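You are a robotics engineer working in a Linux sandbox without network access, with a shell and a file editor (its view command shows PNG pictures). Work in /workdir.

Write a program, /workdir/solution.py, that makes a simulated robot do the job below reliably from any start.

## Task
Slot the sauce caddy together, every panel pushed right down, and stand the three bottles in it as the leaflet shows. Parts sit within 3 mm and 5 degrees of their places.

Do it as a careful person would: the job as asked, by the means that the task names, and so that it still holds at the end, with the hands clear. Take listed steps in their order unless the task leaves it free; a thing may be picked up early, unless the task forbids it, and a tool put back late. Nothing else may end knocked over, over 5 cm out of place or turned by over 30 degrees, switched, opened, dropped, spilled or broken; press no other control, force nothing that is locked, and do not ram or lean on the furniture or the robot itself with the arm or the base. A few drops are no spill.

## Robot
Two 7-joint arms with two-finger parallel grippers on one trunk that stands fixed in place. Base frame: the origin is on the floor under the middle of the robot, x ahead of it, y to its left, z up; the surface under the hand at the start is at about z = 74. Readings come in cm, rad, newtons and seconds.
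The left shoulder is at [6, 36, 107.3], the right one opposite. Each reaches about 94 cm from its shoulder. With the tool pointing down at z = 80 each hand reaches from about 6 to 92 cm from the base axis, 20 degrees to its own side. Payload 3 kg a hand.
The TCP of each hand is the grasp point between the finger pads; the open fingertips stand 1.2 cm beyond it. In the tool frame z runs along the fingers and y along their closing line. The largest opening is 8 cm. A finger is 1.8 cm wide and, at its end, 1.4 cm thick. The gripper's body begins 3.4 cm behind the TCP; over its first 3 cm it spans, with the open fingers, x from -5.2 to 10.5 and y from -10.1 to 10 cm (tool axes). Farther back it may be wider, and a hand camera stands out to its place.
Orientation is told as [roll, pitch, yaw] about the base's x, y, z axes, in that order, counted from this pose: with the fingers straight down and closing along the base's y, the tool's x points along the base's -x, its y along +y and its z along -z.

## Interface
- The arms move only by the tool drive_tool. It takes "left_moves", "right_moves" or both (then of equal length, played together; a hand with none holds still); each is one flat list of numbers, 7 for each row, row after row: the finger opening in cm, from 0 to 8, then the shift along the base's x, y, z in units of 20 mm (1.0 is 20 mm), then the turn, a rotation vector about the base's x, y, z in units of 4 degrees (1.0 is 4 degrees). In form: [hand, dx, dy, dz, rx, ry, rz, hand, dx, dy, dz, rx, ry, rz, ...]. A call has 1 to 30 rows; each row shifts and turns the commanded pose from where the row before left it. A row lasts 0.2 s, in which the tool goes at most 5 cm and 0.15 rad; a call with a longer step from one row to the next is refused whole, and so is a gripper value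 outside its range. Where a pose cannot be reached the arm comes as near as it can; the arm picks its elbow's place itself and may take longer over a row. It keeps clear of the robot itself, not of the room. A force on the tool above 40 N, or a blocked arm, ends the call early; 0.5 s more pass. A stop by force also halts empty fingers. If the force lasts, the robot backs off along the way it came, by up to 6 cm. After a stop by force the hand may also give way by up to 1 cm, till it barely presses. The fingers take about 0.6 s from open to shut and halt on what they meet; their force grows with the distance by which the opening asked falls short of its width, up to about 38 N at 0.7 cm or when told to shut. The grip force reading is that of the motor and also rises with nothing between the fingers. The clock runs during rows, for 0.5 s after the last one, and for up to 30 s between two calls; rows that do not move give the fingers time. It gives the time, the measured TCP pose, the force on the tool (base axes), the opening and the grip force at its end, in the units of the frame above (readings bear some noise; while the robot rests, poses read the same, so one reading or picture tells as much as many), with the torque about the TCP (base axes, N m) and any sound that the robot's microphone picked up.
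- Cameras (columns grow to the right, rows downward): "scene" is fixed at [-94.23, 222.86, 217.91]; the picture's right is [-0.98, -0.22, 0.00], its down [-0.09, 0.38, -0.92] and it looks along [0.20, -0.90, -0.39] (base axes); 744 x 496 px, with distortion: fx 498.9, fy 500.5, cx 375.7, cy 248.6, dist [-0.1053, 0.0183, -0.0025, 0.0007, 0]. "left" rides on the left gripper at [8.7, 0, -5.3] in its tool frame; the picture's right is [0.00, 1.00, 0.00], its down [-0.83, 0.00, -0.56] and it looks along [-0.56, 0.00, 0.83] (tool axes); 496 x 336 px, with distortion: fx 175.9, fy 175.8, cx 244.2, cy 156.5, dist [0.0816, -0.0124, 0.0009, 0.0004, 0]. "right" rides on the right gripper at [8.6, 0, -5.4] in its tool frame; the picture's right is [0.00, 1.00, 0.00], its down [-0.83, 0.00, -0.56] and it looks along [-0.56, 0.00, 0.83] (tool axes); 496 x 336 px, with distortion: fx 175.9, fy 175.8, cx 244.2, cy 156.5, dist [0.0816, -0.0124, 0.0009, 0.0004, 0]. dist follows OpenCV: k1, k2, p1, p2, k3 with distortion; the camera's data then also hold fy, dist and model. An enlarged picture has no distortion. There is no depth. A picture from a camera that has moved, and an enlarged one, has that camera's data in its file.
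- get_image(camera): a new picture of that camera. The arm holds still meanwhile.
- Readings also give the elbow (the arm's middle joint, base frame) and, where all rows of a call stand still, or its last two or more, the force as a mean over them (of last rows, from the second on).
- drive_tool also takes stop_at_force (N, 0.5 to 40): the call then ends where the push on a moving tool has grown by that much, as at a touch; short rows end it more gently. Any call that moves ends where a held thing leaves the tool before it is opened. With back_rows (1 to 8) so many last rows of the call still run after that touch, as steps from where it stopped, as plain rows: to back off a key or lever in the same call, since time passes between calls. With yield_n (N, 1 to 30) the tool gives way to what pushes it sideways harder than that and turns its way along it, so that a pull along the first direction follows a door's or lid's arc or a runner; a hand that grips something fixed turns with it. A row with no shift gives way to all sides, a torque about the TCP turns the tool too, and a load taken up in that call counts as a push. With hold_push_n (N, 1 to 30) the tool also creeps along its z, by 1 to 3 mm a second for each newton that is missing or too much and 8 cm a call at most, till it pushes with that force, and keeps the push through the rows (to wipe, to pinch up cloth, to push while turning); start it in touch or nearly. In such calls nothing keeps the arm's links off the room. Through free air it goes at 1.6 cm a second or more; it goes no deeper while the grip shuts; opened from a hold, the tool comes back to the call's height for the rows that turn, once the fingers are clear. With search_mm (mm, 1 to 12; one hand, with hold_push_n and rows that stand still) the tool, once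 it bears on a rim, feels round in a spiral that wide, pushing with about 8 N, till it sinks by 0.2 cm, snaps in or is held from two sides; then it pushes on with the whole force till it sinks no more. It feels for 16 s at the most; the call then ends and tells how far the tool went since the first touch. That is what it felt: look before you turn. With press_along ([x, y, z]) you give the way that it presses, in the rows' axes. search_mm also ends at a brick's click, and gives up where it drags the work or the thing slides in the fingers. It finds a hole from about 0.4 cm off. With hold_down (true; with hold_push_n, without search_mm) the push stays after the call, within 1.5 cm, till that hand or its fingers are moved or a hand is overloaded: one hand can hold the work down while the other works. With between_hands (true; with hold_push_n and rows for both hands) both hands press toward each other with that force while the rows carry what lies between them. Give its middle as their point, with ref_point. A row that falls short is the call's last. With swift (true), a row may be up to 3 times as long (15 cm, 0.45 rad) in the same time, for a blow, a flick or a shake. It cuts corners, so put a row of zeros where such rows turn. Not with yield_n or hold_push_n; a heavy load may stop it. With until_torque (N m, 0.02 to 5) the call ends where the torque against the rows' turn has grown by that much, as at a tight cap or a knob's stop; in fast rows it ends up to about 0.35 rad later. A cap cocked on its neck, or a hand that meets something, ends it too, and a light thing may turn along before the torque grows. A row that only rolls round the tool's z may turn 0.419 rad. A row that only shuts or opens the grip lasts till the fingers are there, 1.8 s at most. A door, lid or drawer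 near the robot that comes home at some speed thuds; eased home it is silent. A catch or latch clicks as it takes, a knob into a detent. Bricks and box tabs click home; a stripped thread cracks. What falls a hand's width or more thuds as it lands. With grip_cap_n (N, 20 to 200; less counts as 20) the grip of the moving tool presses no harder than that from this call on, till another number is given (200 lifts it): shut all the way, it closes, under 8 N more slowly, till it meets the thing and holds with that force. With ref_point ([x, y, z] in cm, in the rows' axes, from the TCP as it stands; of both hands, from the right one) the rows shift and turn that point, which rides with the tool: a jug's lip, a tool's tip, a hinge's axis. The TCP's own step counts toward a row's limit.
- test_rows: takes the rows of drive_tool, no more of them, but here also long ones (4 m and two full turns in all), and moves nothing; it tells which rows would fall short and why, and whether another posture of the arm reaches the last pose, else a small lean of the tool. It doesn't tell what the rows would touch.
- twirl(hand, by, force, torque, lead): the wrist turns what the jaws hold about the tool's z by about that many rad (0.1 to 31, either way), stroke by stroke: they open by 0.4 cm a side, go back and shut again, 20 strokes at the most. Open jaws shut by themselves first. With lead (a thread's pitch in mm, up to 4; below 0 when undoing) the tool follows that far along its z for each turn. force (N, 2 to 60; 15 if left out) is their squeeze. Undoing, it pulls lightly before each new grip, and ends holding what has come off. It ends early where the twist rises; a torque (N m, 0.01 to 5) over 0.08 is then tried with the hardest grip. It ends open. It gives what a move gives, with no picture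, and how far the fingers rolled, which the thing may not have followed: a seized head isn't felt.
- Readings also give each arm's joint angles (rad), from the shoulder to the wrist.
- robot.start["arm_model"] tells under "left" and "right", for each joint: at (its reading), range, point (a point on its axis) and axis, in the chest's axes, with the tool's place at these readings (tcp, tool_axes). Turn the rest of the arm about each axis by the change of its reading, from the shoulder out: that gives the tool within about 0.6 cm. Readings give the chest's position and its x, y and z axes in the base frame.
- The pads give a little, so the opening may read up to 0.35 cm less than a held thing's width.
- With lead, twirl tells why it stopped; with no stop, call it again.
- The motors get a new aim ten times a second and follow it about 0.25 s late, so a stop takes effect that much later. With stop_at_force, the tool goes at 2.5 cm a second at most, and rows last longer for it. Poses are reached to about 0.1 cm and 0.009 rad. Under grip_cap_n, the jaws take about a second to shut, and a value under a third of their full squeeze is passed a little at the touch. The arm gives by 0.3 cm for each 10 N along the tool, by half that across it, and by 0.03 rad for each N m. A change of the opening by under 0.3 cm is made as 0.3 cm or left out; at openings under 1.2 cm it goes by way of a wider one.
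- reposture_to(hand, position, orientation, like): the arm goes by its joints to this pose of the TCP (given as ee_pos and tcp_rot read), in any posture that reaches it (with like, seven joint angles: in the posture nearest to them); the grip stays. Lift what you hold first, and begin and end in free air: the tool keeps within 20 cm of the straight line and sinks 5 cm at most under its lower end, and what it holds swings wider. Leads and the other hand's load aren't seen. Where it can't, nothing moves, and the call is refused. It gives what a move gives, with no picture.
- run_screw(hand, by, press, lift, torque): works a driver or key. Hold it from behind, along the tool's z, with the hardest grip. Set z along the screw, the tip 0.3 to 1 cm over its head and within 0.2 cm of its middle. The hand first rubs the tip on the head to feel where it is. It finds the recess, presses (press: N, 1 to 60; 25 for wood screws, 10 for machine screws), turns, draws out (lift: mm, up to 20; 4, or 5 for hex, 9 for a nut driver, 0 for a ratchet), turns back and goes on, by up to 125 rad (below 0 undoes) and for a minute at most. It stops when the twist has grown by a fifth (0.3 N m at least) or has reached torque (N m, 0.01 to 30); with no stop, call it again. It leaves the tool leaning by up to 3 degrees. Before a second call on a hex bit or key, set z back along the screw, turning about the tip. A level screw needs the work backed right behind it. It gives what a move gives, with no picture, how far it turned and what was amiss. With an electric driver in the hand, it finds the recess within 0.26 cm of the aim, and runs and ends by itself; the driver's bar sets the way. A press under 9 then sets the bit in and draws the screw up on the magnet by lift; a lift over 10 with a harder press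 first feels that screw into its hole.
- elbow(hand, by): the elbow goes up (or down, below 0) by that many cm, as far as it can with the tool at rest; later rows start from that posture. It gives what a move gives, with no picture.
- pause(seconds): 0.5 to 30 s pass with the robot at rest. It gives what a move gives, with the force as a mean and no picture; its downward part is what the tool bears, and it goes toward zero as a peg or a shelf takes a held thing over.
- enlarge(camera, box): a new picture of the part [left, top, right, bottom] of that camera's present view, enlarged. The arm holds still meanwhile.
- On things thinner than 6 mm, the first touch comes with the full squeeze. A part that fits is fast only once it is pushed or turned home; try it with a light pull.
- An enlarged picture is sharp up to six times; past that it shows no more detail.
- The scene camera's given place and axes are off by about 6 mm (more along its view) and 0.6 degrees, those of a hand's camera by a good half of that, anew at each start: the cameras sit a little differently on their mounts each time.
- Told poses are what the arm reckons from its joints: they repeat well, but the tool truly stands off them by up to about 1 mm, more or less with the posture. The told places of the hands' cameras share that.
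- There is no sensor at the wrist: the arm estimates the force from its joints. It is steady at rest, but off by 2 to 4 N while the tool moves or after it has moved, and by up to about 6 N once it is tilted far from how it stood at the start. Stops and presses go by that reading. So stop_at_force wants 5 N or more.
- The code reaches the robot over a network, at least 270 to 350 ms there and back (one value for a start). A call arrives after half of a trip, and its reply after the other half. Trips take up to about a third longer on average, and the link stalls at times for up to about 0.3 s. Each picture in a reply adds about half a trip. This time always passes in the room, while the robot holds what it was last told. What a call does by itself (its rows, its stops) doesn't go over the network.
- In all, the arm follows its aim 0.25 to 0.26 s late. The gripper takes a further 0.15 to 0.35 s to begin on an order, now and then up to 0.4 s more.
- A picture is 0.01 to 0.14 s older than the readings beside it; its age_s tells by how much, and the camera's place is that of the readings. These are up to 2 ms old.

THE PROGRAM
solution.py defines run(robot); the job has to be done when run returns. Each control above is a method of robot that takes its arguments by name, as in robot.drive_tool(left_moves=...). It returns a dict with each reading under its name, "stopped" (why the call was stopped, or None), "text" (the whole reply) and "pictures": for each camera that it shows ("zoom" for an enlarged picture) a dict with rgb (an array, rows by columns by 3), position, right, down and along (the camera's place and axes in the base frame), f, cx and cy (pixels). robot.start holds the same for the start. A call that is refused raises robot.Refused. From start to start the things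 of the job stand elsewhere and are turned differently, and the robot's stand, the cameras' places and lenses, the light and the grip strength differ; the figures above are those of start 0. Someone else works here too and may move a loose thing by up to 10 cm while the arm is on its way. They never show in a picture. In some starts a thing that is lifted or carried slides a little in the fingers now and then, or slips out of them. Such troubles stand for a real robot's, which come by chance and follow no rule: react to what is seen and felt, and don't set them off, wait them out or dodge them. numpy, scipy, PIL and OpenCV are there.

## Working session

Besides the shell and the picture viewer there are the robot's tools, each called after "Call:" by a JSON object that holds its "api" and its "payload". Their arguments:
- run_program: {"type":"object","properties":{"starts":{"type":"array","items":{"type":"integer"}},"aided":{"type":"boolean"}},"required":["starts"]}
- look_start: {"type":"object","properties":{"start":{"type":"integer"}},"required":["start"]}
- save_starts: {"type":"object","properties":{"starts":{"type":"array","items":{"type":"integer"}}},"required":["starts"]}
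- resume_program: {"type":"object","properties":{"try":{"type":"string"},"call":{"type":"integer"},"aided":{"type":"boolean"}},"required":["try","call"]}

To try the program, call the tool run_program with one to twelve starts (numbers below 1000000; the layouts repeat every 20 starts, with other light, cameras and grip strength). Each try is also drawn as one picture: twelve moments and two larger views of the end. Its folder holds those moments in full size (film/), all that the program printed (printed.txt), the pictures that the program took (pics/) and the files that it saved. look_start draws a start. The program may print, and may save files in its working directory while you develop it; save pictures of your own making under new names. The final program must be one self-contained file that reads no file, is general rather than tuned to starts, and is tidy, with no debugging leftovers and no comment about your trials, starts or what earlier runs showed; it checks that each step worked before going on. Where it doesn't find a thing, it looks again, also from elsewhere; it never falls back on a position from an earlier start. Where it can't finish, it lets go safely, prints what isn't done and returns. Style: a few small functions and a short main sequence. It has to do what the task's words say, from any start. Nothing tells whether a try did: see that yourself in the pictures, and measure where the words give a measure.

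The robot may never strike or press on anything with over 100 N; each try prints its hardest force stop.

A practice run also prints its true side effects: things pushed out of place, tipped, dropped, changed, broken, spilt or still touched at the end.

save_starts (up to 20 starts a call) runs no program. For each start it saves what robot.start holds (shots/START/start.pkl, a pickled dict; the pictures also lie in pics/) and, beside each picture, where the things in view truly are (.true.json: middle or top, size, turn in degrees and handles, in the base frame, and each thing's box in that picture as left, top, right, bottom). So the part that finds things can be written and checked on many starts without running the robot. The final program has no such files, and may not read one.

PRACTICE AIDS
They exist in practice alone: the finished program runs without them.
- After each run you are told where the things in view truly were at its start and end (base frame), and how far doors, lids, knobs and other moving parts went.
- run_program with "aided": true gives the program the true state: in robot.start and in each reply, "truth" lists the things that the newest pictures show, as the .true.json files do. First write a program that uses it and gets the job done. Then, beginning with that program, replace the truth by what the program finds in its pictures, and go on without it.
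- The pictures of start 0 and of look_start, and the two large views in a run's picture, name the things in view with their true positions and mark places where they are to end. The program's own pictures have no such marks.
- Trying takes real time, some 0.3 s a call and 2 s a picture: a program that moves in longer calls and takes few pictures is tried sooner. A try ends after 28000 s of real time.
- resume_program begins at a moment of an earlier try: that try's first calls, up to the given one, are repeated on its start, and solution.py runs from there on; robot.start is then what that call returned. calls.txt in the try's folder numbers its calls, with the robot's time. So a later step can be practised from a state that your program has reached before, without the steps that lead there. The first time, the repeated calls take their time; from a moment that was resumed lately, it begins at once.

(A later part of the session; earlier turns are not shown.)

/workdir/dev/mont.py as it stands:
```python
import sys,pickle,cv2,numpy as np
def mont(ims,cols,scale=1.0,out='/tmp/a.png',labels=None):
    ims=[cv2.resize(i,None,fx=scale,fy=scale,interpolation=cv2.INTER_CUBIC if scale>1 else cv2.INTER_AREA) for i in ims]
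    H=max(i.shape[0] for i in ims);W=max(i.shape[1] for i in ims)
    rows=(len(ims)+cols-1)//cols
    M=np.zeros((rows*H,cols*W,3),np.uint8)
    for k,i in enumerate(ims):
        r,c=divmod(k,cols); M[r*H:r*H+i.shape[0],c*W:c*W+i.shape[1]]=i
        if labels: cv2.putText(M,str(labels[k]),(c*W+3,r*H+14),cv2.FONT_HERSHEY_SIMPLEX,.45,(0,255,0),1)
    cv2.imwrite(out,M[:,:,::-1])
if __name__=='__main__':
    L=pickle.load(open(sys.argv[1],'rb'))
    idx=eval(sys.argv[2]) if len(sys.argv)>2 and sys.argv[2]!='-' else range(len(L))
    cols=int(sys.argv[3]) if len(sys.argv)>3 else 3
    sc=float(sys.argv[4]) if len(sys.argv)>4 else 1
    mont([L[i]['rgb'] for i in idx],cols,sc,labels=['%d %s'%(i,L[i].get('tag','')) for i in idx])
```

```bash
cd /workdir; cat src/e_plan.py
```

```text
# ---------------------------------------------------------------- choosing a grip

Grip = namedtuple("Grip", "pose width dislike")  # pose: that of the hand in the part's frame

# Where a panel that lies on its side can be pinched by two edges: x, z, the turn of the closing
# line from the panel's z, and the width there.
PINCHES = {CROSS: [(0, 2.8, 0, 5.6), (3.1, 2.25, 0, 6.7), (5.5, 2.8, 0, 5.6), (6.8, 2.8, 0, 5.6), (3.1, -1.15, 90, 2.4)],
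           RAIL: [(x, 2.8, 0, 5.6) for x in (0, 1.5, 5.5, 8)],
           HANDLE: [(8.9, 2.8, 0, 5.6), (0, 12.25, 0, 1.95), (2, 12.25, 0, 1.95)]}
# How far the fingertips pass the lower of the two edges, and how far the closing line is askew of the panel.
BITES = [(1.1, 0), (0.55, 0), (0.55, -10), (0.55, 10)]
# Where it can be taken by its faces: x, z and the turn of the hand from straight above the panel.
FACES = {CROSS: [(6.6, 1.4, 90), (5.5, 1.0, 135), (0, 1.0, 130), (6.9, 4.6, 60)],
         RAIL: [(10.9, 4.2, 90), (10.9, 4.2, 45), (6.8, 1.0, 130), (0, 4.6, 0), (5, 4.6, 0), (0, 1.0, 130)],
         HANDLE: [(10.9, 4.2, 90), (6.8, 1.0, 130), (5.2, 9.5, 70), (0, 1.0, 130)]}


def seat_grips(part):
    """The grips with which a part can go to its place."""
    offsets, height, leans = {BOTTLE: ([0], CAP_GRIP, [0, -15, -30]),
                              CROSS: ([0, -2, 2, -3.1, 3.1, -4.4, 4.4], 4.3, [0, -12, 12, -30, 30]),
                              HANDLE: ([-2.6], 12.2, [0, -15, -30]),
                              RAIL: ([-8.3], 4.7, [-15, -30])}[part.shape]
    return [Grip(pose(x, 0, height, pitch=lean), part.width, abs(x) / 6) for x in offsets for lean in leans]


def fallen_grips(part):
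    """The grips by which a part that lies or leans can be taken up."""
    if part.shape is BOTTLE:
        return ([Grip(pose(z=CAP_GRIP - 0.15, pitch=lean), part.width, 0) for lean in (-45, -55, -35, 60)]
                + [Grip(pose(z=11.3, pitch=lean) @ pose(z=0.5), part.width, 3) for lean in (-75, -90, -110, 90)]
                + [Grip(pose(z=z, pitch=lean) @ pose(z=0.5), 4.8, 2) for z in (2, 5) for lean in (-90, 90)])
    grips = [Grip(pose(x, 0, z, 0, turn) @ pose(yaw=flip), part.width, x / 4)
             for x, z, turn in FACES[part.shape] for flip in (0, 180)]
    for (x, z, turn, width), side, flip, lean, (bite, skew) in itertools.product(
            PINCHES[part.shape], (1, -1), (0, 180), (0, -20, 20, -40, 40), BITES):
        (cos_lean, cos_skew), (sin_lean, sin_skew) = (np.abs(f(np.radians([lean, skew]))) for f in (np.cos, np.sin))
        height = 1.2 * cos_lean + sin_lean - bite - width / 2 * sin_skew
        hand = pose(side * x, 0, z, 0, turn, 90 + skew) @ pose(0, 0, height, flip, lean)
        grips.append(Grip(hand, width * cos_skew + part.width * sin_skew, x / 3 + 1.1 - bite + abs(skew) / 10))
    return grips


def opening(grip):
    return min(8, grip.width + (2 if grip.width < 1 else 1.3))


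def crowding(bench, hand, opened, points):
    """How close the hand comes to the points and the table on its way in, as a cost."""
    lowest = apply(hand, HAND_CORNERS)[:, 2].min()
    tips = apply(backed(hand, 0.45), FINGERTIPS * (1, opened / 10 + 0.1, 1))
    if lowest < bench.table + 0.4 or tips[:, 2].min() < bench.table:
        return np.inf
    offsets = np.abs(points[:, :2] - hand[:2, 3]).max(1)
    by_fingers = points[(offsets < opened / 2 + 6) & (points[:, 2] > tips[:, 2].min() - 1.5)]
    slack = clearance([solid for by in (0.45, 2, 4) for solid in fingers(backed(hand, by), opened)], by_fingers)
    if slack < 0.02:
        return np.inf
    by_body = points[(offsets < 24) & (points[:, 2] > lowest - 2)]
    room = min(clearance([solid for by in (0, 3, 6) for solid in body(backed(hand, by))], by_body), lowest - bench.table)
    return np.inf if room < 0.4 else 4 * max(0, 2 - room) ** 2 + 8 * max(0, 0.5 - slack) ** 2


def strain(bench, arm, hand, opened, points):
    """How awkward a pose of the hand is: twisted, stretched, leaning or close to things."""
    x, y, _, yaw, pitch, roll = arm.values(hand)
    twist = yaw - np.degrees(np.arctan2(y - arm.shoulder[1], x - arm.shoulder[0])) + 25 * arm.outward
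    stretch = max(arm.stretch(hand), arm.stretch(arm.above(hand, bench.safe + 1)))
    if hand[2, 2] < 0.42 or abs(twist) > 160 or not arm.FOLDED < stretch < arm.STRETCHED or arm.bend(hand) < -12:
        return np.inf
    awkward = (twist / 100) ** 2 + (pitch / 25) ** 2 + (roll / 20) ** 2 + (max(0, stretch - 60) / 8) ** 2
    near_limits = max(0, stretch - 68.5) ** 2 + (max(0, 10 - arm.bend(hand)) / 8) ** 2
    return awkward + near_limits + crowding(bench, hand, opened, points)


def ways_round(part):
    return [pose(yaw=turn) for turn in range(0, 360, 90 if part.shape is BOTTLE else 180)]


def seats(bench, part):
    """The poses, one for each way round, in which a part may sit in its place."""
    return [bench.floor @ part.seat @ S for S in ways_round(part)]


def best_target(bench, arm, part, hold, targets, points):
    """The target that suits an arm best which holds the part at the pose hold, and its cost."""
    return cheapest((strain(bench, arm, raised(T @ hold, part.short), part.width + 1.2, points), T) for T in targets)


def takes(bench, arm, part):
    """The grips that an arm may take a part over with, disliked by how they suit its seat."""
    points, grips = bench.obstacles(part), []
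    for grip in seat_grips(part):
        cost = min(30, best_target(bench, arm, part, grip.pose, seats(bench, part), points)[0])
        grips += [Grip(S @ grip.pose, grip.width, grip.dislike + cost) for S in ways_round(part)]
    return grips


def meetings(bench, giver, hold, grips):
    """For each grip of the other hand, the cost of a hand-over and the part's pose for it.

    The two hands meet over the table's middle, each leaning to its own side by the same angle.
    """
    hand = Group(body(hold) + fingers(hold, 5.6)).filling(1.0)
    for grip in grips:
        a, b = hold[:3, 2], grip.pose[:3, 2]
        if norm(a - b) > 0.95:
            up, side = unit(a + b), unit(a - b) * giver.outward
            T = pose(48, 0, bench.safe + 10)
            T[:3, :3] = np.cross(side, up), side, up
            T = T @ pose(*-(hold[:3, 3] + grip.pose[:3, 3]) / 2)
            cost = grip.dislike + strain(bench, giver, T @ hold, 0, hand[:0])
            if cost < np.inf:
                yield cost + strain(bench, bench.other(giver), T @ grip.pose, opening(grip), apply(T, hand)), T, grip


def plan(bench, part, grips, onward, points):
    """Choose an arm and one of the grips; onward tells the cost and the part's pose of what follows."""
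    picks, options = [], []
    for arm, grip in itertools.product(bench.arms.values(), grips):
        for S in part.symmetries:
            hand = part.pose @ S @ grip.pose
            tried = sum(norm((hand - T)[:3, 3]) < 1.2 and apart(hand, T)[1] < 10 for T in bench.tried)
            dislike = grip.dislike + (arm.side != part.side) + 6 * max(0, tried - upright(part.pose))
            cost = dislike + strain(bench, arm, hand, opening(grip), points)
            if cost < np.inf and (tried < 2 or upright(part.pose)):
                picks.append((cost, arm, grip, S))
    sequels = {}
    for cost, arm, grip, S in sorted(picks, key=lambda pick: pick[0]):
        if (arm, id(grip)) not in sequels and sum(sequel[0] < np.inf for sequel in sequels.values()) < 60:
            sequels[arm, id(grip)] = onward(arm, grip.pose)
        more, target = sequels.get((arm, id(grip)), (np.inf, None))[:2]
        if more < np.inf:
            options.append((cost + more, arm, grip, part.pose @ S, target))
    for cost, arm, grip, source, target in sorted(options, key=lambda option: option[0])[:15]:
        if bench.use(arm).reaches(*[T for end in (source, target) for T in (arm.above(end @ grip.pose, bench.safe), end @ grip.pose)]):
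            part.pose = source
            dbg("plan", part.name, arm.side, cost, "grip", grip.pose, "pick", source @ grip.pose, "place", target @ grip.pose, len(picks), len(options))  #dbg
            return arm, grip, target
    return None


def plan_move(bench, part, grips, targets):
    """A way for one hand to take the part to one of the targets, or None."""
    points = bench.obstacles(part)
    return plan(bench, part, grips, lambda arm, hold: best_target(bench, arm, part, hold, targets, points), points)


def plan_hand_over(bench, part):
    """A way for one hand to take a part up and pass it to the other, or None."""
    grips = {arm: takes(bench, bench.other(arm), part) for arm in bench.arms.values()}

    def onward(arm, hold):
        return cheapest(meetings(bench, arm, hold, grips[arm]))

    return (plan(bench, part, seat_grips(part), onward, bench.obstacles(part))
            or plan(bench, part, fallen_grips(part), onward, bench.obstacles()))


def slope(part):
    """The level vector along which a fallen panel rises, as long as its rise for each cm."""
    normal = part.pose[:3, 1] * np.sign(part.pose[2, 1])
    return -normal * (1, 1, 0) / max(normal[2], 0.3) * (part.shape is not BOTTLE)


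def free_run(bench, part, way):
    """How many cm a fallen part can slide that way without jamming or going astray."""
    fixed, own, extent = bench.solids(part) + bench.racks, apply(part.pose, part.points), bench.extent()
    climb = max(0.15, way @ slope(part))

    def margins(by):
        points = own + by * way
        middle = points[:, :2].mean(0)
        return np.array([clearance(fixed, points + (0, 0, min(3, by * climb))), clearance(bench.leaflet, points),
                         -norm(middle - np.clip(middle, *extent))])

    least = np.clip(margins(0) - 0.05, (-0.5, 0.3, -np.inf), (-0.2, 2, 0))
    most = 16 if own[:, 2].min() < bench.table + 0.45 else 3  # a board under the part may come along
    return next((by for by in range(most) if np.any(margins(by + 1) < least)), most)


def drag_shifts(bench, part):
    """The shifts that are open to a fallen part, each with a cost for how it can be gripped after."""
    points, flat = bench.obstacles(part), part.pose
    tall = cKDTree(points[points[:, 2] > bench.table + 2])
    if norm(slope(part)) > 0.3:
        flat = pose(*part.pose[:2, 3], bench.table + 1, six(flat)[3], 0, 90 * np.sign(flat[2, 1]))
    hands = [(flat @ S @ grip.pose, opening(grip)) for grip in fallen_grips(part) for S in ways_round(part)]
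    hands = [(T, opened) for T, opened in hands if T[2, 2] > 0.8 and abs(T[2, 1]) < 0.15][::4]
    for turn in six(flat)[3] + np.arange(0, 360, 22.5):
        way = pose(yaw=turn)[:3, 0]
        free, repeats = free_run(bench, part, way), sum(abs(way @ earlier) > 0.9 for earlier in part.drags)
        for length in (length for length in (3, 6, 10, 16) if length <= free):
            shift = pose(*length * way)
            ease = min([30] + [strain(bench, arm, shift @ T, opened, points)
                               for T, opened in hands for arm in bench.arms.values()])
            room = np.minimum(tall.query(apply(shift @ flat, part.points))[0], 8)
            yield ease + length / 4 + 8 * repeats - 2 * room.mean() + 15 * (room.min() < 0.5), length * way


def drag_spots(part, shift):
    """Where a fingertip may take hold of a fallen part to shift it so, each with a cost."""
    if part.shape is BOTTLE:  # behind its crest, as it rolls
        across = unit(np.cross(part.pose[:3, 2], (0, 0, 1)))
        spots = apply(part.pose, [(0, 0, z) for z in (2.5, 5.5, 8.5)]) + (0, 0, 2.4) - across * (across @ unit(shift))
        return zip((3, 0, 3), spots)
    spots = apply(part.pose, list(itertools.product((-5, -1.6, 1.6, 5), [0], (0.7, 2.8, 4.9)))) + (0, 0, 0.3)
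    offsets = spots - spots.mean(0)
    return zip(norm(np.cross(offsets, unit(shift)), axis=1) - offsets @ (0.1 * unit(shift) + 3 * slope(part)), spots)


def plan_drag(bench, part):
    """An arm, where to put its shut fingers on a fallen part, and how to shift that; or None."""
    points, with_part, options = bench.obstacles(part), bench.obstacles(), []
    for cost, shift in sorted(drag_shifts(bench, part), key=lambda option: option[0])[:8]:
        dbg("    shift", cost, shift)  #dbg
        for (dislike, spot), arm, turn in itertools.product(drag_spots(part, shift), bench.arms.values(), range(0, 360, 30)):
            hand = pose(*spot, turn) @ pose(z=1.2)
            more = strain(bench, arm, raised(hand, 1.5), 0, with_part)
            if more < np.inf:
                move = shift - (0, 0, (spot[2] - bench.table - 1.3) * (norm(slope(part)) > 0.3))
                more += max(strain(bench, arm, pose(*share * move) @ raised(hand, 0.7), 0, points) for share in (0.5, 1))
                options.append((cost + dislike + more / 2, (arm, hand, move)))
    return cheapest(option for option in options if option[0] < np.inf)[1]


def plan_shove(bench, part):
    """An arm, where to put its shut fingers behind the foot of a leaning panel, and how to push that; or None."""
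    rise, points, options = slope(part), bench.obstacles(), []
    if 0.25 < norm(rise) < 1.5 and len(part.drags) < 2:
        rim, middle = apply(part.pose, part.shape.solid(part.shape.square_sides(1.0)[0], 0)), part.middle()
        uphill, ground = unit(rise), rim[:, 2].min() - 0.25
        for foot, arm, turn in itertools.product(rim[rim[:, 2] < ground + 1], bench.arms.values(), (0, 180)):
            hand = pose(*(foot - 1.6 * uphill)[:2], ground + 1.2, np.degrees(np.arctan2(*uphill[1::-1])) + turn)
            cost = abs(np.cross(foot - middle, uphill)[2]) + strain(bench, arm, raised(hand, 0.2), 0, points)
            options.append((cost, (arm, hand, uphill * np.clip(1.8 / norm(rise) - 1, 1.3, 2.6))))
    return cheapest(option for option in options if option[0] < np.inf)[1]
```

```bash
cd /workdir; cat src/f_work.py
```

```text
# ---------------------------------------------------------------- the steps

def take(bench, arm, part, grip, solids):
    """Check from above that the part is still there, go in and grip it."""
    arm.opening, views = opening(grip), []
    arm.travel(arm.above(backed(part.pose @ grip.pose, 10), bench.safe), bench.safe)
    for height in (4.2, 0):
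        views.append(arm.look())
        share, T = match(views, part, part.pose, solids)
        dbg("  pick view", T, share, "true", true(part, T))  #dbg
        if share < MATCH:
            part.lose(part.pose)
            raise Trouble(f"the {part.name} is no longer where it was")
        part.pose = T
        if height:
            look_about(bench, views, part)
            arm.go(backed(T @ grip.pose, 8), backed(T @ grip.pose, height))
    hand = part.pose @ grip.pose
    if arm.drive(backed(hand, 3), backed(hand, 1), step=1, stop_at_force=8):
        arm.feel(hand, 6, 0.2)
    arm.grip(0)
    bench.tried.append(hand)
    if abs(arm.width - grip.width) > 0.35:
        arm.release()
        part.lose(part.pose)
        raise Trouble(f"the fingers did not close on the {part.name}")
    held = inv(arm.measured) @ part.pose
    held = turning(held[:3, :3] @ np.rint(grip.pose[:3, 1]), (0, 1, 0)) @ held  # the pads set it square
    arm.part, arm.held, arm.span, part.pose = part, pose(y=-(held @ grip.pose)[1, 3]) @ held, grip.width, None


def look_about(bench, views, part):
    """Make sure that the things around a part stand where they stood."""
    known = len(bench.loose())
    bench.review(views, but=part)
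    if len(bench.loose()) < known:
        raise Trouble(f"something near the {part.name} has been moved")


def pick(bench, arm, part, grip):
    """Grip a resting part, lift it a little and see that it comes along."""
    take(bench, arm, part, grip, bench.solids(part))
    gripped = arm.aim @ arm.held
    arm.go(raised(arm.aim, 3), step=1.5)
    measure_hold(arm, arm.look())
    if gripped[2, 2] > 0.999 and (arm.aim @ arm.held - gripped)[2, 3] < 1.7:
        arm.lower(arm.aim[2, 3] - 3, 6)
        part.lose(gripped)
        arm.release()
        raise Trouble(f"the {part.name} slid down in the fingers")


def measure_hold(arm, view):
    """Find how the held part lies in the fingers: as it was gripped, or else slid down or swung."""
    part, frame = arm.part, righted(view.hand)
    if not arm.holds():
        raise Trouble(f"the {part.name} slipped out of the fingers")

    def attempt(slide, swing, play, doubt):
        T = frame @ pose(z=-slide, pitch=swing) @ inv(frame) @ view.hand @ arm.held
        T, share = fit([view], part.shape, T, (play, 0.1, 0.8, 0.5, 10 * play, 0.05), frame=frame, edge_on=True)
        return share - doubt, T

    steady = part.shape is BOTTLE and (arm.span > part.width or (view.hand @ arm.held)[2, 2] > 0.999)
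    doubt = 0.01 if part.shape is CROSS else 0.18 if steady else 0.07
    found = [attempt(0, 0, 0, 0), attempt(0, 0, 0.8, doubt)]
    found += [attempt(slide, 0, 0.3, doubt + 0.04) for slide in (1.2, 2.2)]
    found += [attempt(slide, swing, 0.8, doubt + 0.05) for slide in (0, 1.2) for swing in (-12, 12, -26, 26, -45, 45)]
    share, T = max(found, key=lambda f: f[0])
    arm.held = inv(view.hand) @ T
    dbg("  held", arm.held, share, "true", true(part, T), [f[0] for f in found].index(share))  #dbg


def hand_over(bench, giver):
    """Pass the held part to the other hand, which takes it by its top; tell whether there was a way."""
    part, taker = giver.part, bench.other(giver)
    bench.use(giver).go(giver.above(giver.aim, bench.safe))
    measure_hold(giver, giver.look())
    hold = inv(giver.held)
    options = sorted(meetings(bench, giver, hold, takes(bench, taker, part)), key=lambda option: option[0])
    for cost, T, grip in options[:12]:
        if cost < np.inf and giver.reaches(T @ hold):
            giver.travel(T @ hold, bench.safe)
            if taker.reaches(backed(T @ grip.pose, 10), T @ grip.pose):
                dbg("meeting", cost, T @ hold, T @ grip.pose, grip.pose)  #dbg
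                measure_hold(giver, giver.look())
                part.pose = giver.measured @ giver.held
                take(bench, taker, part, grip, body(giver.measured) + fingers(giver.measured, giver.width))
                giver.release()
                giver.go(giver.aim @ pose(z=6))
                measure_hold(taker, taker.look())
                return True
    return False


def carry(bench, arm, goal):
    """Take the held part to the goal, only as high over the things on the way as it has to go."""
    points, way = bench.obstacles(), []
    for T in arm.way((arm.aim, goal), 1.6, 4):
        near, low = points[norm(points[:, :2] - T[:2, 3], axis=1) < 25], arm.above(T, bench.table + 3.4)
        T = arm.above(T, bench.safe)
        while T[2, 3] - 1 > low[2, 3] and clearance(
                body(raised(T, -1)) + [(arm.part.shape, raised(T, -1) @ arm.held)], near) > 1.5:
            T = raised(T, -1)
        way.append(T)
    heights = np.array([T[2, 3] for T in way] + [goal[2, 3]])
    way = [raised(T, heights[max(0, i - 2):i + 3].max() - T[2, 3]) for i, T in enumerate(way)]
    dbg("  carry", np.array([T[2, 3] for T in way[::3]]).round())  #dbg
    arm.go(*way[:-1:2], way[-1])


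def inspect(bench, arm):
    """Measure, in one picture, how the part lies in the fingers and where the caddy stands."""
    view = arm.look()
    measure_hold(arm, view)
    measure_caddy(bench, view, arm.part.shape, view.hand @ arm.held)


def measure_caddy(bench, view, shape, T):
    """Measure the caddy in a view that also shows a shape at a pose."""
    bench.caddy_lost = not bench.sight_caddy([view], [(shape, T)])
    if bench.caddy_lost:
        raise Trouble("the caddy is no longer where it was")


def sweep(arm, reach):
    """Press the part on lightly and move it from side to side, for it to drop into its slots."""
    pressed = raised(arm.aim, -0.3)
    arm.drive(*[pressed @ pose(y=side * reach) for side in (0, 1, -1, 0)], step=0.07)


def insert(bench, arm, seat):
    """Carry the held part to its seat (in the floor's frame) and push it in."""
    part = arm.part
    entry = TAB if part.shape is CROSS else PANEL_HEIGHT
    carry(bench, arm, raised(bench.floor @ seat @ inv(arm.held), entry + 3))
    inspect(bench, arm)
    for _ in range(5):
        arm.go(raised(bench.floor @ seat @ inv(arm.held), entry + 1.5))
        inspect(bench, arm)
        hand = bench.floor @ seat @ inv(arm.held)
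        arm.go(raised(hand, entry + 0.5))
        dbg("  aim", hand, "off", inv(bench.floor @ seat) @ arm.measured @ arm.held)  #dbg
        height = hand[2, 3] + (part.short or -0.5)
        left = arm.lower(height, 7)
        for reach in (0.2, 0.4):
            if left > 0.9 and arm.holds():
                sweep(arm, reach)
                left = arm.lower(height, 9)
        dbg("  left", left)  #dbg
        if not arm.holds():
            raise Trouble(f"the {part.name} slipped out of the fingers")
        if left < 0.9:
            return
    raise Trouble(f"the {part.name} does not go in")


def make_room(bench, arm):
    """Draw the caddy nearer, by the panel just set in it, if a seat is out of reach or close to the leaflet."""
    points = Group(bench.leaflet).filling(0.6) if bench.leaflet else np.zeros((0, 3))

    def cost(pull):
        return pull / 2 + max(min(best_target(bench, bench.arms[part.side], part, grip.pose,
                                              [pose(-pull) @ T for T in seats(bench, part)], points)[0]
                                  for grip in seat_grips(part)) for part in bench.parts if not part.placed)

    if cost(0) > 5:
        drawn = pose(-min((0, 1.5, 3, 4.5), key=cost))
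        dbg("  make room", drawn)  #dbg
        arm.go(drawn @ raised(arm.aim, 0.1), step=0.4)
        bench.floor = drawn @ bench.floor


def press(bench, part):
    """Push a seated panel right down with shut fingers, and feel that it stands no higher than it should."""
    xs, top = {CROSS: ([3.1, -3.1], PANEL_HEIGHT), HANDLE: ([0], 13.2), RAIL: ([10.2, -10.2], PANEL_HEIGHT)}[part.shape]
    points, proud = bench.obstacles(), []
    for x in xs:
        hands = [bench.floor @ part.seat @ pose(x, 0, top + 1.2, yaw) for yaw in (0, 90, 180, 270)]
        cost, arm, hand = cheapest((strain(bench, arm, raised(T, 0.3), 0, points) + apart(T, arm.aim)[1] / 60
                                    + 10 * (arm.side != part.side), arm, T)
                                   for T in hands for arm in bench.arms.values())
        if cost < np.inf:
            if bench.use(arm).opening:
                arm.grip(0)
            near = part.shape is CROSS and apart(hand, arm.aim)[0] < 9 and apart(hand, arm.aim)[1] < 15
            arm.travel(raised(hand, 0.8 + part.short), hand[2, 3] if near else bench.safe)
            for force in (14, 28):
                height = arm.lower(hand[2, 3] - 1.0, force) - 1.0
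                if height < 0.25:
                    break
            proud.append(height)
            arm.go(raised(hand, 2))
    dbg("  proud", np.array(proud))  #dbg
    if not proud or np.abs(proud).max() > 0.4:
        part.lose(bench.floor @ part.seat)
        bench.caddy_lost = True
        raise Trouble(f"the {part.name} is not felt to be right down")


def check_bottle(bench, part):
    """Look whether the bottle stands in the middle of its compartment; if not, it counts as loose again."""
    arm = bench.use(bench.arms[part.side])
    arm.travel(arm.above(bench.floor @ part.lookout, bench.safe), bench.safe)
    part.lose(bench.floor @ part.seat)
    view = arm.look()
    measure_caddy(bench, view, BOTTLE, bench.floor @ part.seat)
    T, share = fit([view], BOTTLE, bench.floor @ part.seat, (0.8, 0.8, 0.05, 0, 0, 0), bench.solids())
    off = norm((T - bench.floor @ part.seat)[:2, 3])
    dbg("  bottle", inv(bench.floor) @ T, share, off, true(part, T))  #dbg
    if share < MATCH:
        raise Trouble(f"the {part.name} is not seen to stand in its place")
    part.pose, part.placed = T, off < 0.2
    if not part.placed:
        raise Trouble(f"the {part.name} stands {off * 10:.0f} mm off its place")


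def set_down(bench, arm, target):
    """Put the held part down at a pose outside the caddy."""
    part = arm.part
    bench.use(arm).travel(arm.above(target @ inv(arm.held), bench.safe), bench.safe)
    measure_hold(arm, arm.look())
    arm.go(raised(target @ inv(arm.held), 3))
    arm.lower(arm.aim[2, 3] - 4, 6)
    part.pose = target
    arm.release()


def stand_up(bench, part):
    """Stand a lying bottle up where it stood before, or else where it lies, if a hand can."""
    x, y, z = apply(part.pose, [(0, 0, 6)])[0]
    spot = pose(x, y, z - 2.4) if part.stood is None else part.stood
    way = plan_move(bench, part, fallen_grips(part), [spot @ S for S in part.symmetries])
    if way:
        pick(bench, way[0], part, way[1])
        set_down(bench, way[0], way[2])


def put_aside(bench, arm):
    """Lay the held part down on the clearest spot of the table that the hand gets to."""
    part, things, hand = arm.part, cKDTree(bench.obstacles()[:, :2]), arm.aim.copy()
    axis = (hand @ arm.held)[:3, 2]
    if axis[2] > 0.8:  # what is held nearly upright is to stand, not to topple
        hand[:3, :3] = turning(axis, (0, 0, 1))[:3, :3] @ hand[:3, :3]
    own = apply(hand @ arm.held, part.points)[:, :2]
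    spots = [spot for spot in itertools.product(*map(np.arange, *bench.extent(), (2, 2))) if spot[1] * arm.outward > -10]
    for shift in sorted((spot - own.mean(0) for spot in spots), key=lambda by: -things.query(own + by)[0].min())[:40]:
        down = arm.above(pose(*shift, -50) @ hand, bench.table)
        if bench.use(arm).reaches(arm.above(down, bench.safe), down):
            dbg("put aside", down)  #dbg
            arm.travel(raised(down, 4), bench.safe)
            break
    arm.lower(arm.above(raised(arm.aim, -50), bench.table - 0.5)[2, 3], 6)
    part.lose(arm.measured @ arm.held)
    arm.release()


def shove(bench, arm, hand, move):
    """Push the foot of a leaning panel toward what it leans on, for it to tip flat onto that."""
    arm.lower(hand[2, 3] - 0.3, 6)
    arm.go(raised(arm.aim, 0.1))
    arm.feel(pose(*move) @ arm.aim, 8, 0.3)
    arm.go(pose(*-0.6 * unit(move)) @ arm.aim)


def drag(bench, arm, hand, move):
    """Put shut fingers on a fallen part and draw it along."""
    arm.lower(hand[2, 3] - 1, 6)
    shift, count = move * (1, 1, 0), round(norm(move[:2]) / 1.5)
    for _ in range(count):
        on_top = arm.measured[2, 3] > hand[2, 3] + move[2] - 0.9
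        push = dict(hold_push_n=8, press_along=[0, 0, -1]) if on_top else dict(stop_at_force=15)
        if not arm.drive(pose(*shift / count) @ arm.aim, step=0.4, **push):
            break
        arm.aim = raised(arm.aim, arm.measured[2, 3] - arm.aim[2, 3])


def loosen(bench, part):
    """Shift a fallen part so that there is more room for a grip, and see how it lies then."""
    for planner, action in ((plan_shove, shove), (plan_drag, drag)):
        if way := planner(bench, part):
            arm, hand, move = way
            dbg(action.__name__, arm.side, hand, move)  #dbg
            part.drags.append(unit(move * (1, 1, 0)))
            arm.opening = 0
            bench.use(arm).travel(raised(hand, 3), bench.safe)
            action(bench, arm, hand, move)
            arm.go(raised(arm.aim, 3), step=1)
            part.lose(pose(*move) @ part.pose)
            return bench.hunt(part)
    raise Trouble(f"no grip on the {part.name} leaves the hand room")


def fetch(bench, part):
    """Take a part up, if possible so that the same hand can set it in its place."""
    for _ in range(4):
        way = plan_move(bench, part, seat_grips(part), seats(bench, part))
        if not way and part.shape is BOTTLE and not upright(part.pose):
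            stand_up(bench, part)
            way = plan_move(bench, part, seat_grips(part), seats(bench, part))
        way = way or plan_hand_over(bench, part)
        if way:
            return pick(bench, way[0], part, way[1])
        part.delays += 1
        if upright(part.pose) or next_part(bench) is not part:
            break
        loosen(bench, part)
    raise Trouble(f"no grip on the {part.name} leaves the hand room")


def ready(bench, part):
    """Get the part into a hand that can set it in its place; returns the arm and the seat."""
    if not bench.holder(part):
        fetch(bench, part)
    for _ in range(5):
        arm = bench.use(bench.holder(part))
        hold = inv(arm.held)
        cost, target = best_target(bench, arm, part, hold, seats(bench, part), bench.obstacles())
        dbg("  seat", cost)  #dbg
        suits = cost < np.inf and arm.span == part.width
        if suits and arm.reaches(arm.above(target @ hold, bench.safe), target @ hold):
            return arm, inv(bench.floor) @ target
        if suits and arm.wound_up():
            bench.park(arm)
        elif not hand_over(bench, arm):
            break
    put_aside(bench, bench.holder(part))
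    raise Trouble(f"neither hand gets the {part.name} to its place as it is held")


def place(bench, part):
    """Put a part in its place and check that it sits there."""
    if not part.placed:
        arm, seat = ready(bench, part)
        for other in bench.parts:  # bottles stand loose, so each is checked anew once another has come near
            other.done &= other.shape is not BOTTLE
        insert(bench, arm, seat)
        part.placed, part.side = True, arm.side
        if part.shape is CROSS:
            make_room(bench, arm)
        part.lookout = inv(bench.floor) @ arm.aim @ pose(z=4)
        arm.release()
    if part.shape is BOTTLE:
        check_bottle(bench, part)
    else:
        press(bench, part)
    part.done = True


def recover(bench):
    """After a setback, find out what the hands still hold, and lift them clear."""
    for arm in bench.arms.values():
        if arm.part:
            arm.grip(0)
            arm.part.pose = None
            if not arm.holds():
                arm.part.lose(arm.measured @ arm.held)
                arm.release()
        if not arm.part:
            arm.go(arm.above(arm.aim, bench.safe), step=1.5)


def take_stock(bench):
    """Find again what has gone from its place."""
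    if bench.caddy_lost:
        bench.find_caddy(bench.looker(bench.floor[:2, 3]))
    if not any(arm.part for arm in bench.arms.values()):
        for part in bench.missing():
            bench.hunt(part)


def next_part(bench):
    """The part whose turn it is; a bottle that is hard to get at waits for the others."""
    left = [p for p in bench.parts if not p.done]
    return min([p for p in left if p is left[0] or p.shape is left[0].shape is BOTTLE],
               key=lambda p: (not bench.holder(p), p.placed, p.delays), default=None)


def assemble(bench):
    """Place all parts in turn, and make up for setbacks."""
    troubled = False
    while part := next_part(bench):
        dbg("=====", part.name)  #dbg
        try:
            if troubled:
                recover(bench)
            take_stock(bench)
            place(bench, part)
            troubled = False
        except Trouble as trouble:
            print(f"Setback: {trouble}.")
            dbg("TROUBLE", trouble)  #dbg
            troubled, part.setbacks = True, part.setbacks + 1
            if part.setbacks > 7:
                raise Trouble(f"eight tries at the {part.name} failed") from trouble


def clear_hands(bench):
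    """Put down what the hands still hold, and move both away from the work."""
    recover(bench)
    for arm in bench.arms.values():
        if arm.part:
            put_aside(bench, arm)
    for arm in bench.arms.values():
        bench.park(arm)


def run(robot):
    bench = Bench(robot)
    try:
        for side in ("right", "left"):
            views = bench.calibrate(bench.arms[side])
            if not bench.leaflet:
                bench.find_leaflet(views)
            bench.survey(bench.arms[side])
        assemble(bench)
    except (Trouble, robot.Refused) as trouble:
        print(f"Stopped: {trouble}. Not done:", ", ".join(p.name for p in bench.parts if not p.done))
    try:
        clear_hands(bench)
    except (Trouble, robot.Refused) as trouble:
        print(f"The hands are not parked: {trouble}.")
```

```bash
cd /workdir; cat dev/hook.py; cat dev/seg.sh; cat dev/full.py; cat /tmp/tb.py; cat dev/t_grip.py; ls runs | tail -8; ls runs/035_start62 | head
```

```text
# ======================= development harness (not part of the final program)
import pickle as _pk, time as _tm, traceback as _tb
np.set_printoptions(precision=2, suppress=True, linewidth=220)
_LOG = None; _PICS = []; _TRUE = {}; _CLK = [0]; _N = [0]
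def dbg(*a):
    global _LOG
    if _LOG is None: _LOG = open("log.txt", "w")
    print("%d|%.0f" % (_N[0], _CLK[0]), *[six(x) if isinstance(x, np.ndarray) and x.shape == (4, 4) else round(float(x), 2) if isinstance(x, (float, np.floating)) else x for x in a], file=_LOG, flush=True)
def _things(r):
    t = r.get("truth")
    return [] if not t else t["things"] if isinstance(t, dict) else t
def true(part, T):
    """offset of the true centre from the estimate, and the true tilt"""
    if not _PICS: return None
    c = apply(T, [(0, 0, {CROSS: 2.25, RAIL: 2.8, HANDLE: 6.6, BOTTLE: 7.25}[part.shape])])[0]
    L = [t for t in _PICS[-1]["truth"] if t["name"] == part.name]
    if not L: return None
    t = min(L, key=lambda t: norm(c - t["centre"]))
    return "%s t%s" % (np.array(t["centre"]) - c, t["tilt"])
class _Rec:
    def __init__(s, robot):
        s._r = robot; s.start = robot.start; s.Refused = robot.Refused; s.st = {}
        s._note(robot.start)
    def _note(s, r):
        s.st.update({k: v for k, v in r.items() if k not in ("pictures", "text", "arm_model", "truth")})
        _CLK[0] = s.st.get("clock", 0)
    def __getattr__(s, name):
        f = getattr(s._r, name)
        def call(**kw):
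            r = _slip(s, name, f, kw) if _DROP else None
            r = r or f(**kw); _N[0] += 1
            if name == "test_rows":
                if "every row is in reach" not in r: dbg("  test_rows:", r["text"][:230].replace("\n", " "))
                return r
            s._note(r)
            if name == "get_image":
                p = dict(r["pictures"][kw["camera"]]); p.update(hand=kw["camera"], st=dict(s.st), truth=_things(r), tag="c%d" % _N[0], state=state() if _B and all(a.mounts for a in _B[0].arms.values()) else None)
                _PICS.append(p); dbg("  pic", len(_PICS) - 1, kw["camera"])
            else:
                for h in ("left", "right"):
                    if h + "_moves" in kw or kw.get("hand") == h:
                        extra = {k: v for k, v in kw.items() if not k.endswith("_moves")}
                        dbg("  ", name[:5], h[0], len(kw.get(h + "_moves", [])) // 7, extra or "", np.array(r[h + "_ee_pos"]), np.degrees(r[h + "_tcp_rot"])[::-1], "F", r[h + "_wrist_force"], "w", r[h + "_grip_width"], r[h + "_gripper_force"], ("STOP " + str(r["stopped"])[:90]) if r["stopped"] else "", [(k, v) for k, v in r.items() if "sound" in k or "heard" in k] or "")
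            return r
        return call
_DROP = {}; _B = []
def _slip(rec, name, f, kw):
    """practice only: let the held thing go after it was carried a chosen distance"""
    if name != "drive_tool" or not _B: return
    for h, arm in _B[0].arms.items():
        if h + "_moves" in kw and arm.part and _B[0].parts.index(arm.part) == _DROP["part"] and "stop_at_force" not in kw:
            rows = np.array(kw[h + "_moves"]).reshape(-1, 7)
            if rows[0, 0] > 0: return
            gone = np.cumsum(norm(rows[:, 1:4], axis=1) * 2)
            if gone[-1] < _DROP["at"]: _DROP["at"] -= gone[-1]; return
            k = int(np.argmax(gone >= _DROP["at"])); rows = rows[:k + 2].copy(); rows[max(0, k - 1):, 0] = arm.part.width + 0.5
            f(**{h + "_moves": rows.ravel().tolist()}); r = f(**{h + "_moves": [0.0] * 21})
            r["stopped"] = "induced slip"; _DROP.clear(); dbg("INDUCED", np.array(r[h + "_ee_pos"])); return r
_init = Bench.__init__
def _init2(s, robot): _init(s, robot); _B.append(s)
Bench.__init__ = _init2
def state():
    b = _B[0]
    return dict(floor=b.floor, table=b.table, leaflet=[T for _, T in b.leaflet], racks=[(list(RACKS.values()).index(r), T) for r, T in b.racks], parts=[dict(name=p.name, stood=p.stood, done=p.done, lost_at=p.lost_at, pose=p.pose, placed=p.placed, seat=p.seat) for p in b.parts],
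                arms={h: dict(camera_error=a.camera_error, wood=a.wood, mount=a.mount, aim=a.aim, opening=a.opening, held=a.held, span=a.span, part=a.part and b.parts.index(a.part) + 1) for h, a in b.arms.items()})
def _seed(robot): return np.random.default_rng(int(robot.start["pictures"]["left"]["rgb"].astype(np.int64).sum()))
_run = run
_SETUP = []
def run(robot):
    t = _tm.time(); c = _tm.process_time()
    try:
        for f in _SETUP: f(robot)
        _run(_Rec(robot))
    except Exception:
        dbg(_tb.format_exc()); print(_tb.format_exc()[-600:])
    finally:
        _pk.dump(_PICS, open("log.pkl", "wb"))
        dbg("real %.0f s cpu %.0f s" % (_tm.time() - t, _tm.process_time() - c))
#!/bin/bash
# seg.sh RUN FROM TO : compact log between call numbers
awk -F'|' -v a=$2 -v b=$3 '$1+0>=a && $1+0<=b' /workdir/runs/$1/log.txt | grep -v "  pic \|  review" | sed "s/  */ /g; s/\[ /[/g; s/ \]/]/g; s/{'stop_at_force': \([0-9]*\)}/f\1/; s/STOP stopped in row \([0-9]*\) ([a-z ]*): the force on the tool changed.*/TOUCH\1/; s/STOP stopped in row \([0-9]*\) ([a-z ]*): the held thing left[^[]*/LEFT\1 /; s/drive //" | cut -c1-${4:-190}
import pickle,glob,sys,time,re
exec(''.join(open(f).read() for f in sorted(glob.glob('/workdir/src/*.py'))))
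sys.path.insert(0,'/workdir/dev')
from mont import mont
np.set_printoptions(precision=2,suppress=True,linewidth=200)
def dbg(*a): print(*[six(x) if isinstance(x,np.ndarray) and x.shape==(4,4) else round(float(x),2) if isinstance(x,(float,np.floating)) else x for x in a])
def true(*a): return ''
class FakeRobot:
    start=pickle.load(open('/workdir/shots/0/start.pkl','rb'))
Arm.reaches=lambda s,*g: True
Bench.use=lambda s,a: a
def bench_at(run,i):
    L=pickle.load(open(glob.glob('/workdir/runs/'+run+'/log.pkl')[0],'rb')); st=L[i]['state']
    b=Bench(FakeRobot); b.floor=st['floor']; b.table=st['table']; b.leaflet=[(LEAFLET,T) for T in st['leaflet']]
    for p,q in zip(b.parts,st['parts']): p.pose=q['pose']; p.placed=q['placed']
    b.racks=[(list(RACKS.values())[i],T) for i,T in st.get('racks',[])]
    for p,q in zip(b.parts,st['parts']): p.stood=q.get('stood')
    for h,a in b.arms.items(): s=st['arms'][h]; a.camera_error=s['camera_error']; a.wood=s['wood']; a.mounts=[six(s['mount'])]; a.aim=s['aim']
    V=[]
    for p in L:
        a=b.arms[p['hand']]; a.note(p['st']); v=View(p,a); v.p=p; V.append(v)
    return b,V
def draw(v,shape,T,solids=(),z=2,im=None):
    if im is None: im=cv2.resize(v.p['rgb'],None,fx=z,fy=z,interpolation=cv2.INTER_CUBIC)
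    o=Outline(v,shape,T,list(solids),4)
    if len(o.points)==0: return im
    off,w=o.offsets()
    for p,a,b in zip(o.pixels,off,w):
        cv2.circle(im,tuple(np.rint((p+.5)*z-.5).astype(int)),1,(0,255,0) if b>.4 and abs(a)<1.2 else (255,0,255),-1)
    return im
src=open('/workdir/dev/t_grip.py').read().split("if __name__")[0]; exec(src)
F=[o for o in pickle.load(open('/workdir/dev/fallen.pkl','rb')) if 'racks' in o['state'] and 'bottle' in o['name']]
for o in F:
    if len(sys.argv)>1 and not any(a in o['run']+':'+o['call'] for a in sys.argv[1:]): continue
    b=bench_of(o['state']); part=[p for p in b.parts if p.name==o['name']][0]; T=pose(*o['q']); part.pose=T; t=time.process_time()
    x,y,z=apply(T,[(0,0,6)])[0]; spot=pose(x,y,z-2.4) if part.stood is None else part.stood
    r=try_plan(b,part,T); part.pose=T
    w=plan_move(b,part,fallen_grips(part),[spot@S for S in part.symmetries]); part.pose=T
    d=''
    if r=='-' and not w: d=plan_drag(b,part); d='drag %s'%(d and (d[0].side,six(d[1]).round(),d[2].round()),)
    print(o['run'],o['call'],o['name'][:4],apply(T,[(0,0,0),(0,0,14)]).round().tolist(),r,'stand' if w else '',d,'leaf',b.leaflet and six(b.leaflet[0][1]).round()[[0,1,3]],'floor',six(b.floor).round()[[0,1,3]],'%.0fs'%(time.process_time()-t),flush=True)
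exec(open('/workdir/dev/full.py').read())
import io,contextlib
def bench_of(st):
    b=Bench(FakeRobot); b.floor=st['floor']; b.table=st['table']; b.leaflet=[(LEAFLET,T) for T in st['leaflet']]
    for p,q in zip(b.parts,st['parts']): p.pose=q['pose']; p.placed=q['placed']; p.stood=q.get('stood')
    b.racks=[(list(RACKS.values())[i],T) for i,T in st['racks']]
    return b
LAST=[None]
def dbg(*a):
    if a[0]=='plan': LAST[0]=a
def try_plan(b,part,T):
    part.pose=T; LAST[0]=None
    way=plan_move(b,part,seat_grips(part),seats(b,part)); kind='move'
    if not way: part.pose=T; way=plan_hand_over(b,part); kind='over'
    if way: return '%s %.0f'%(kind,LAST[0][3])
    return '-'
if __name__=='__main__':
  F=[o for o in pickle.load(open('/workdir/dev/fallen.pkl','rb')) if 'racks' in o['state'] and 'bottle' not in o['name']]
  seen=[]
  for o in F:
    if any(r==o['run'] and norm(q[:3]-o['q'][:3])<1 for r,q in seen): continue
    seen.append((o['run'],o['q']))
    if len(sys.argv)>1 and not any(a in o['run']+':'+o['call'] for a in sys.argv[1:]): continue
    b=bench_of(o['state']); part=[p for p in b.parts if p.name==o['name'] and p.pose is None and not p.placed][0]; T=pose(*o['q']); t=time.process_time()
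    r=[try_plan(b,part,raised(T,dz)) for dz in (0,-.15)]; t=time.process_time()-t; part.pose=T
    d=''
    if '-' in r or len(sys.argv)>1: w=plan_drag(b,part); d='drag %s'%(w and w[2].round()); w=plan_shove(b,part); d+=' shove %s'%(w and (w[0].side,six(w[1]),w[2]),)
    print(o['run'],o['call'],o['name'][:4],'z%.1f'%(apply(T,[part.shape.middle])[0,2]-b.table),'slope z%.0f x%.0f'%tuple(np.degrees(np.arcsin(np.abs(T[2,[2,0]])))),r,'%.0fs'%(t/2),d,flush=True)
033_start56
034_start42
035_start62
035_start63
035_start64
035_start65
035_start66
035_start67
calls.txt
film
film.png
log.pkl
log.txt
pics
printed.txt
solution.py
```

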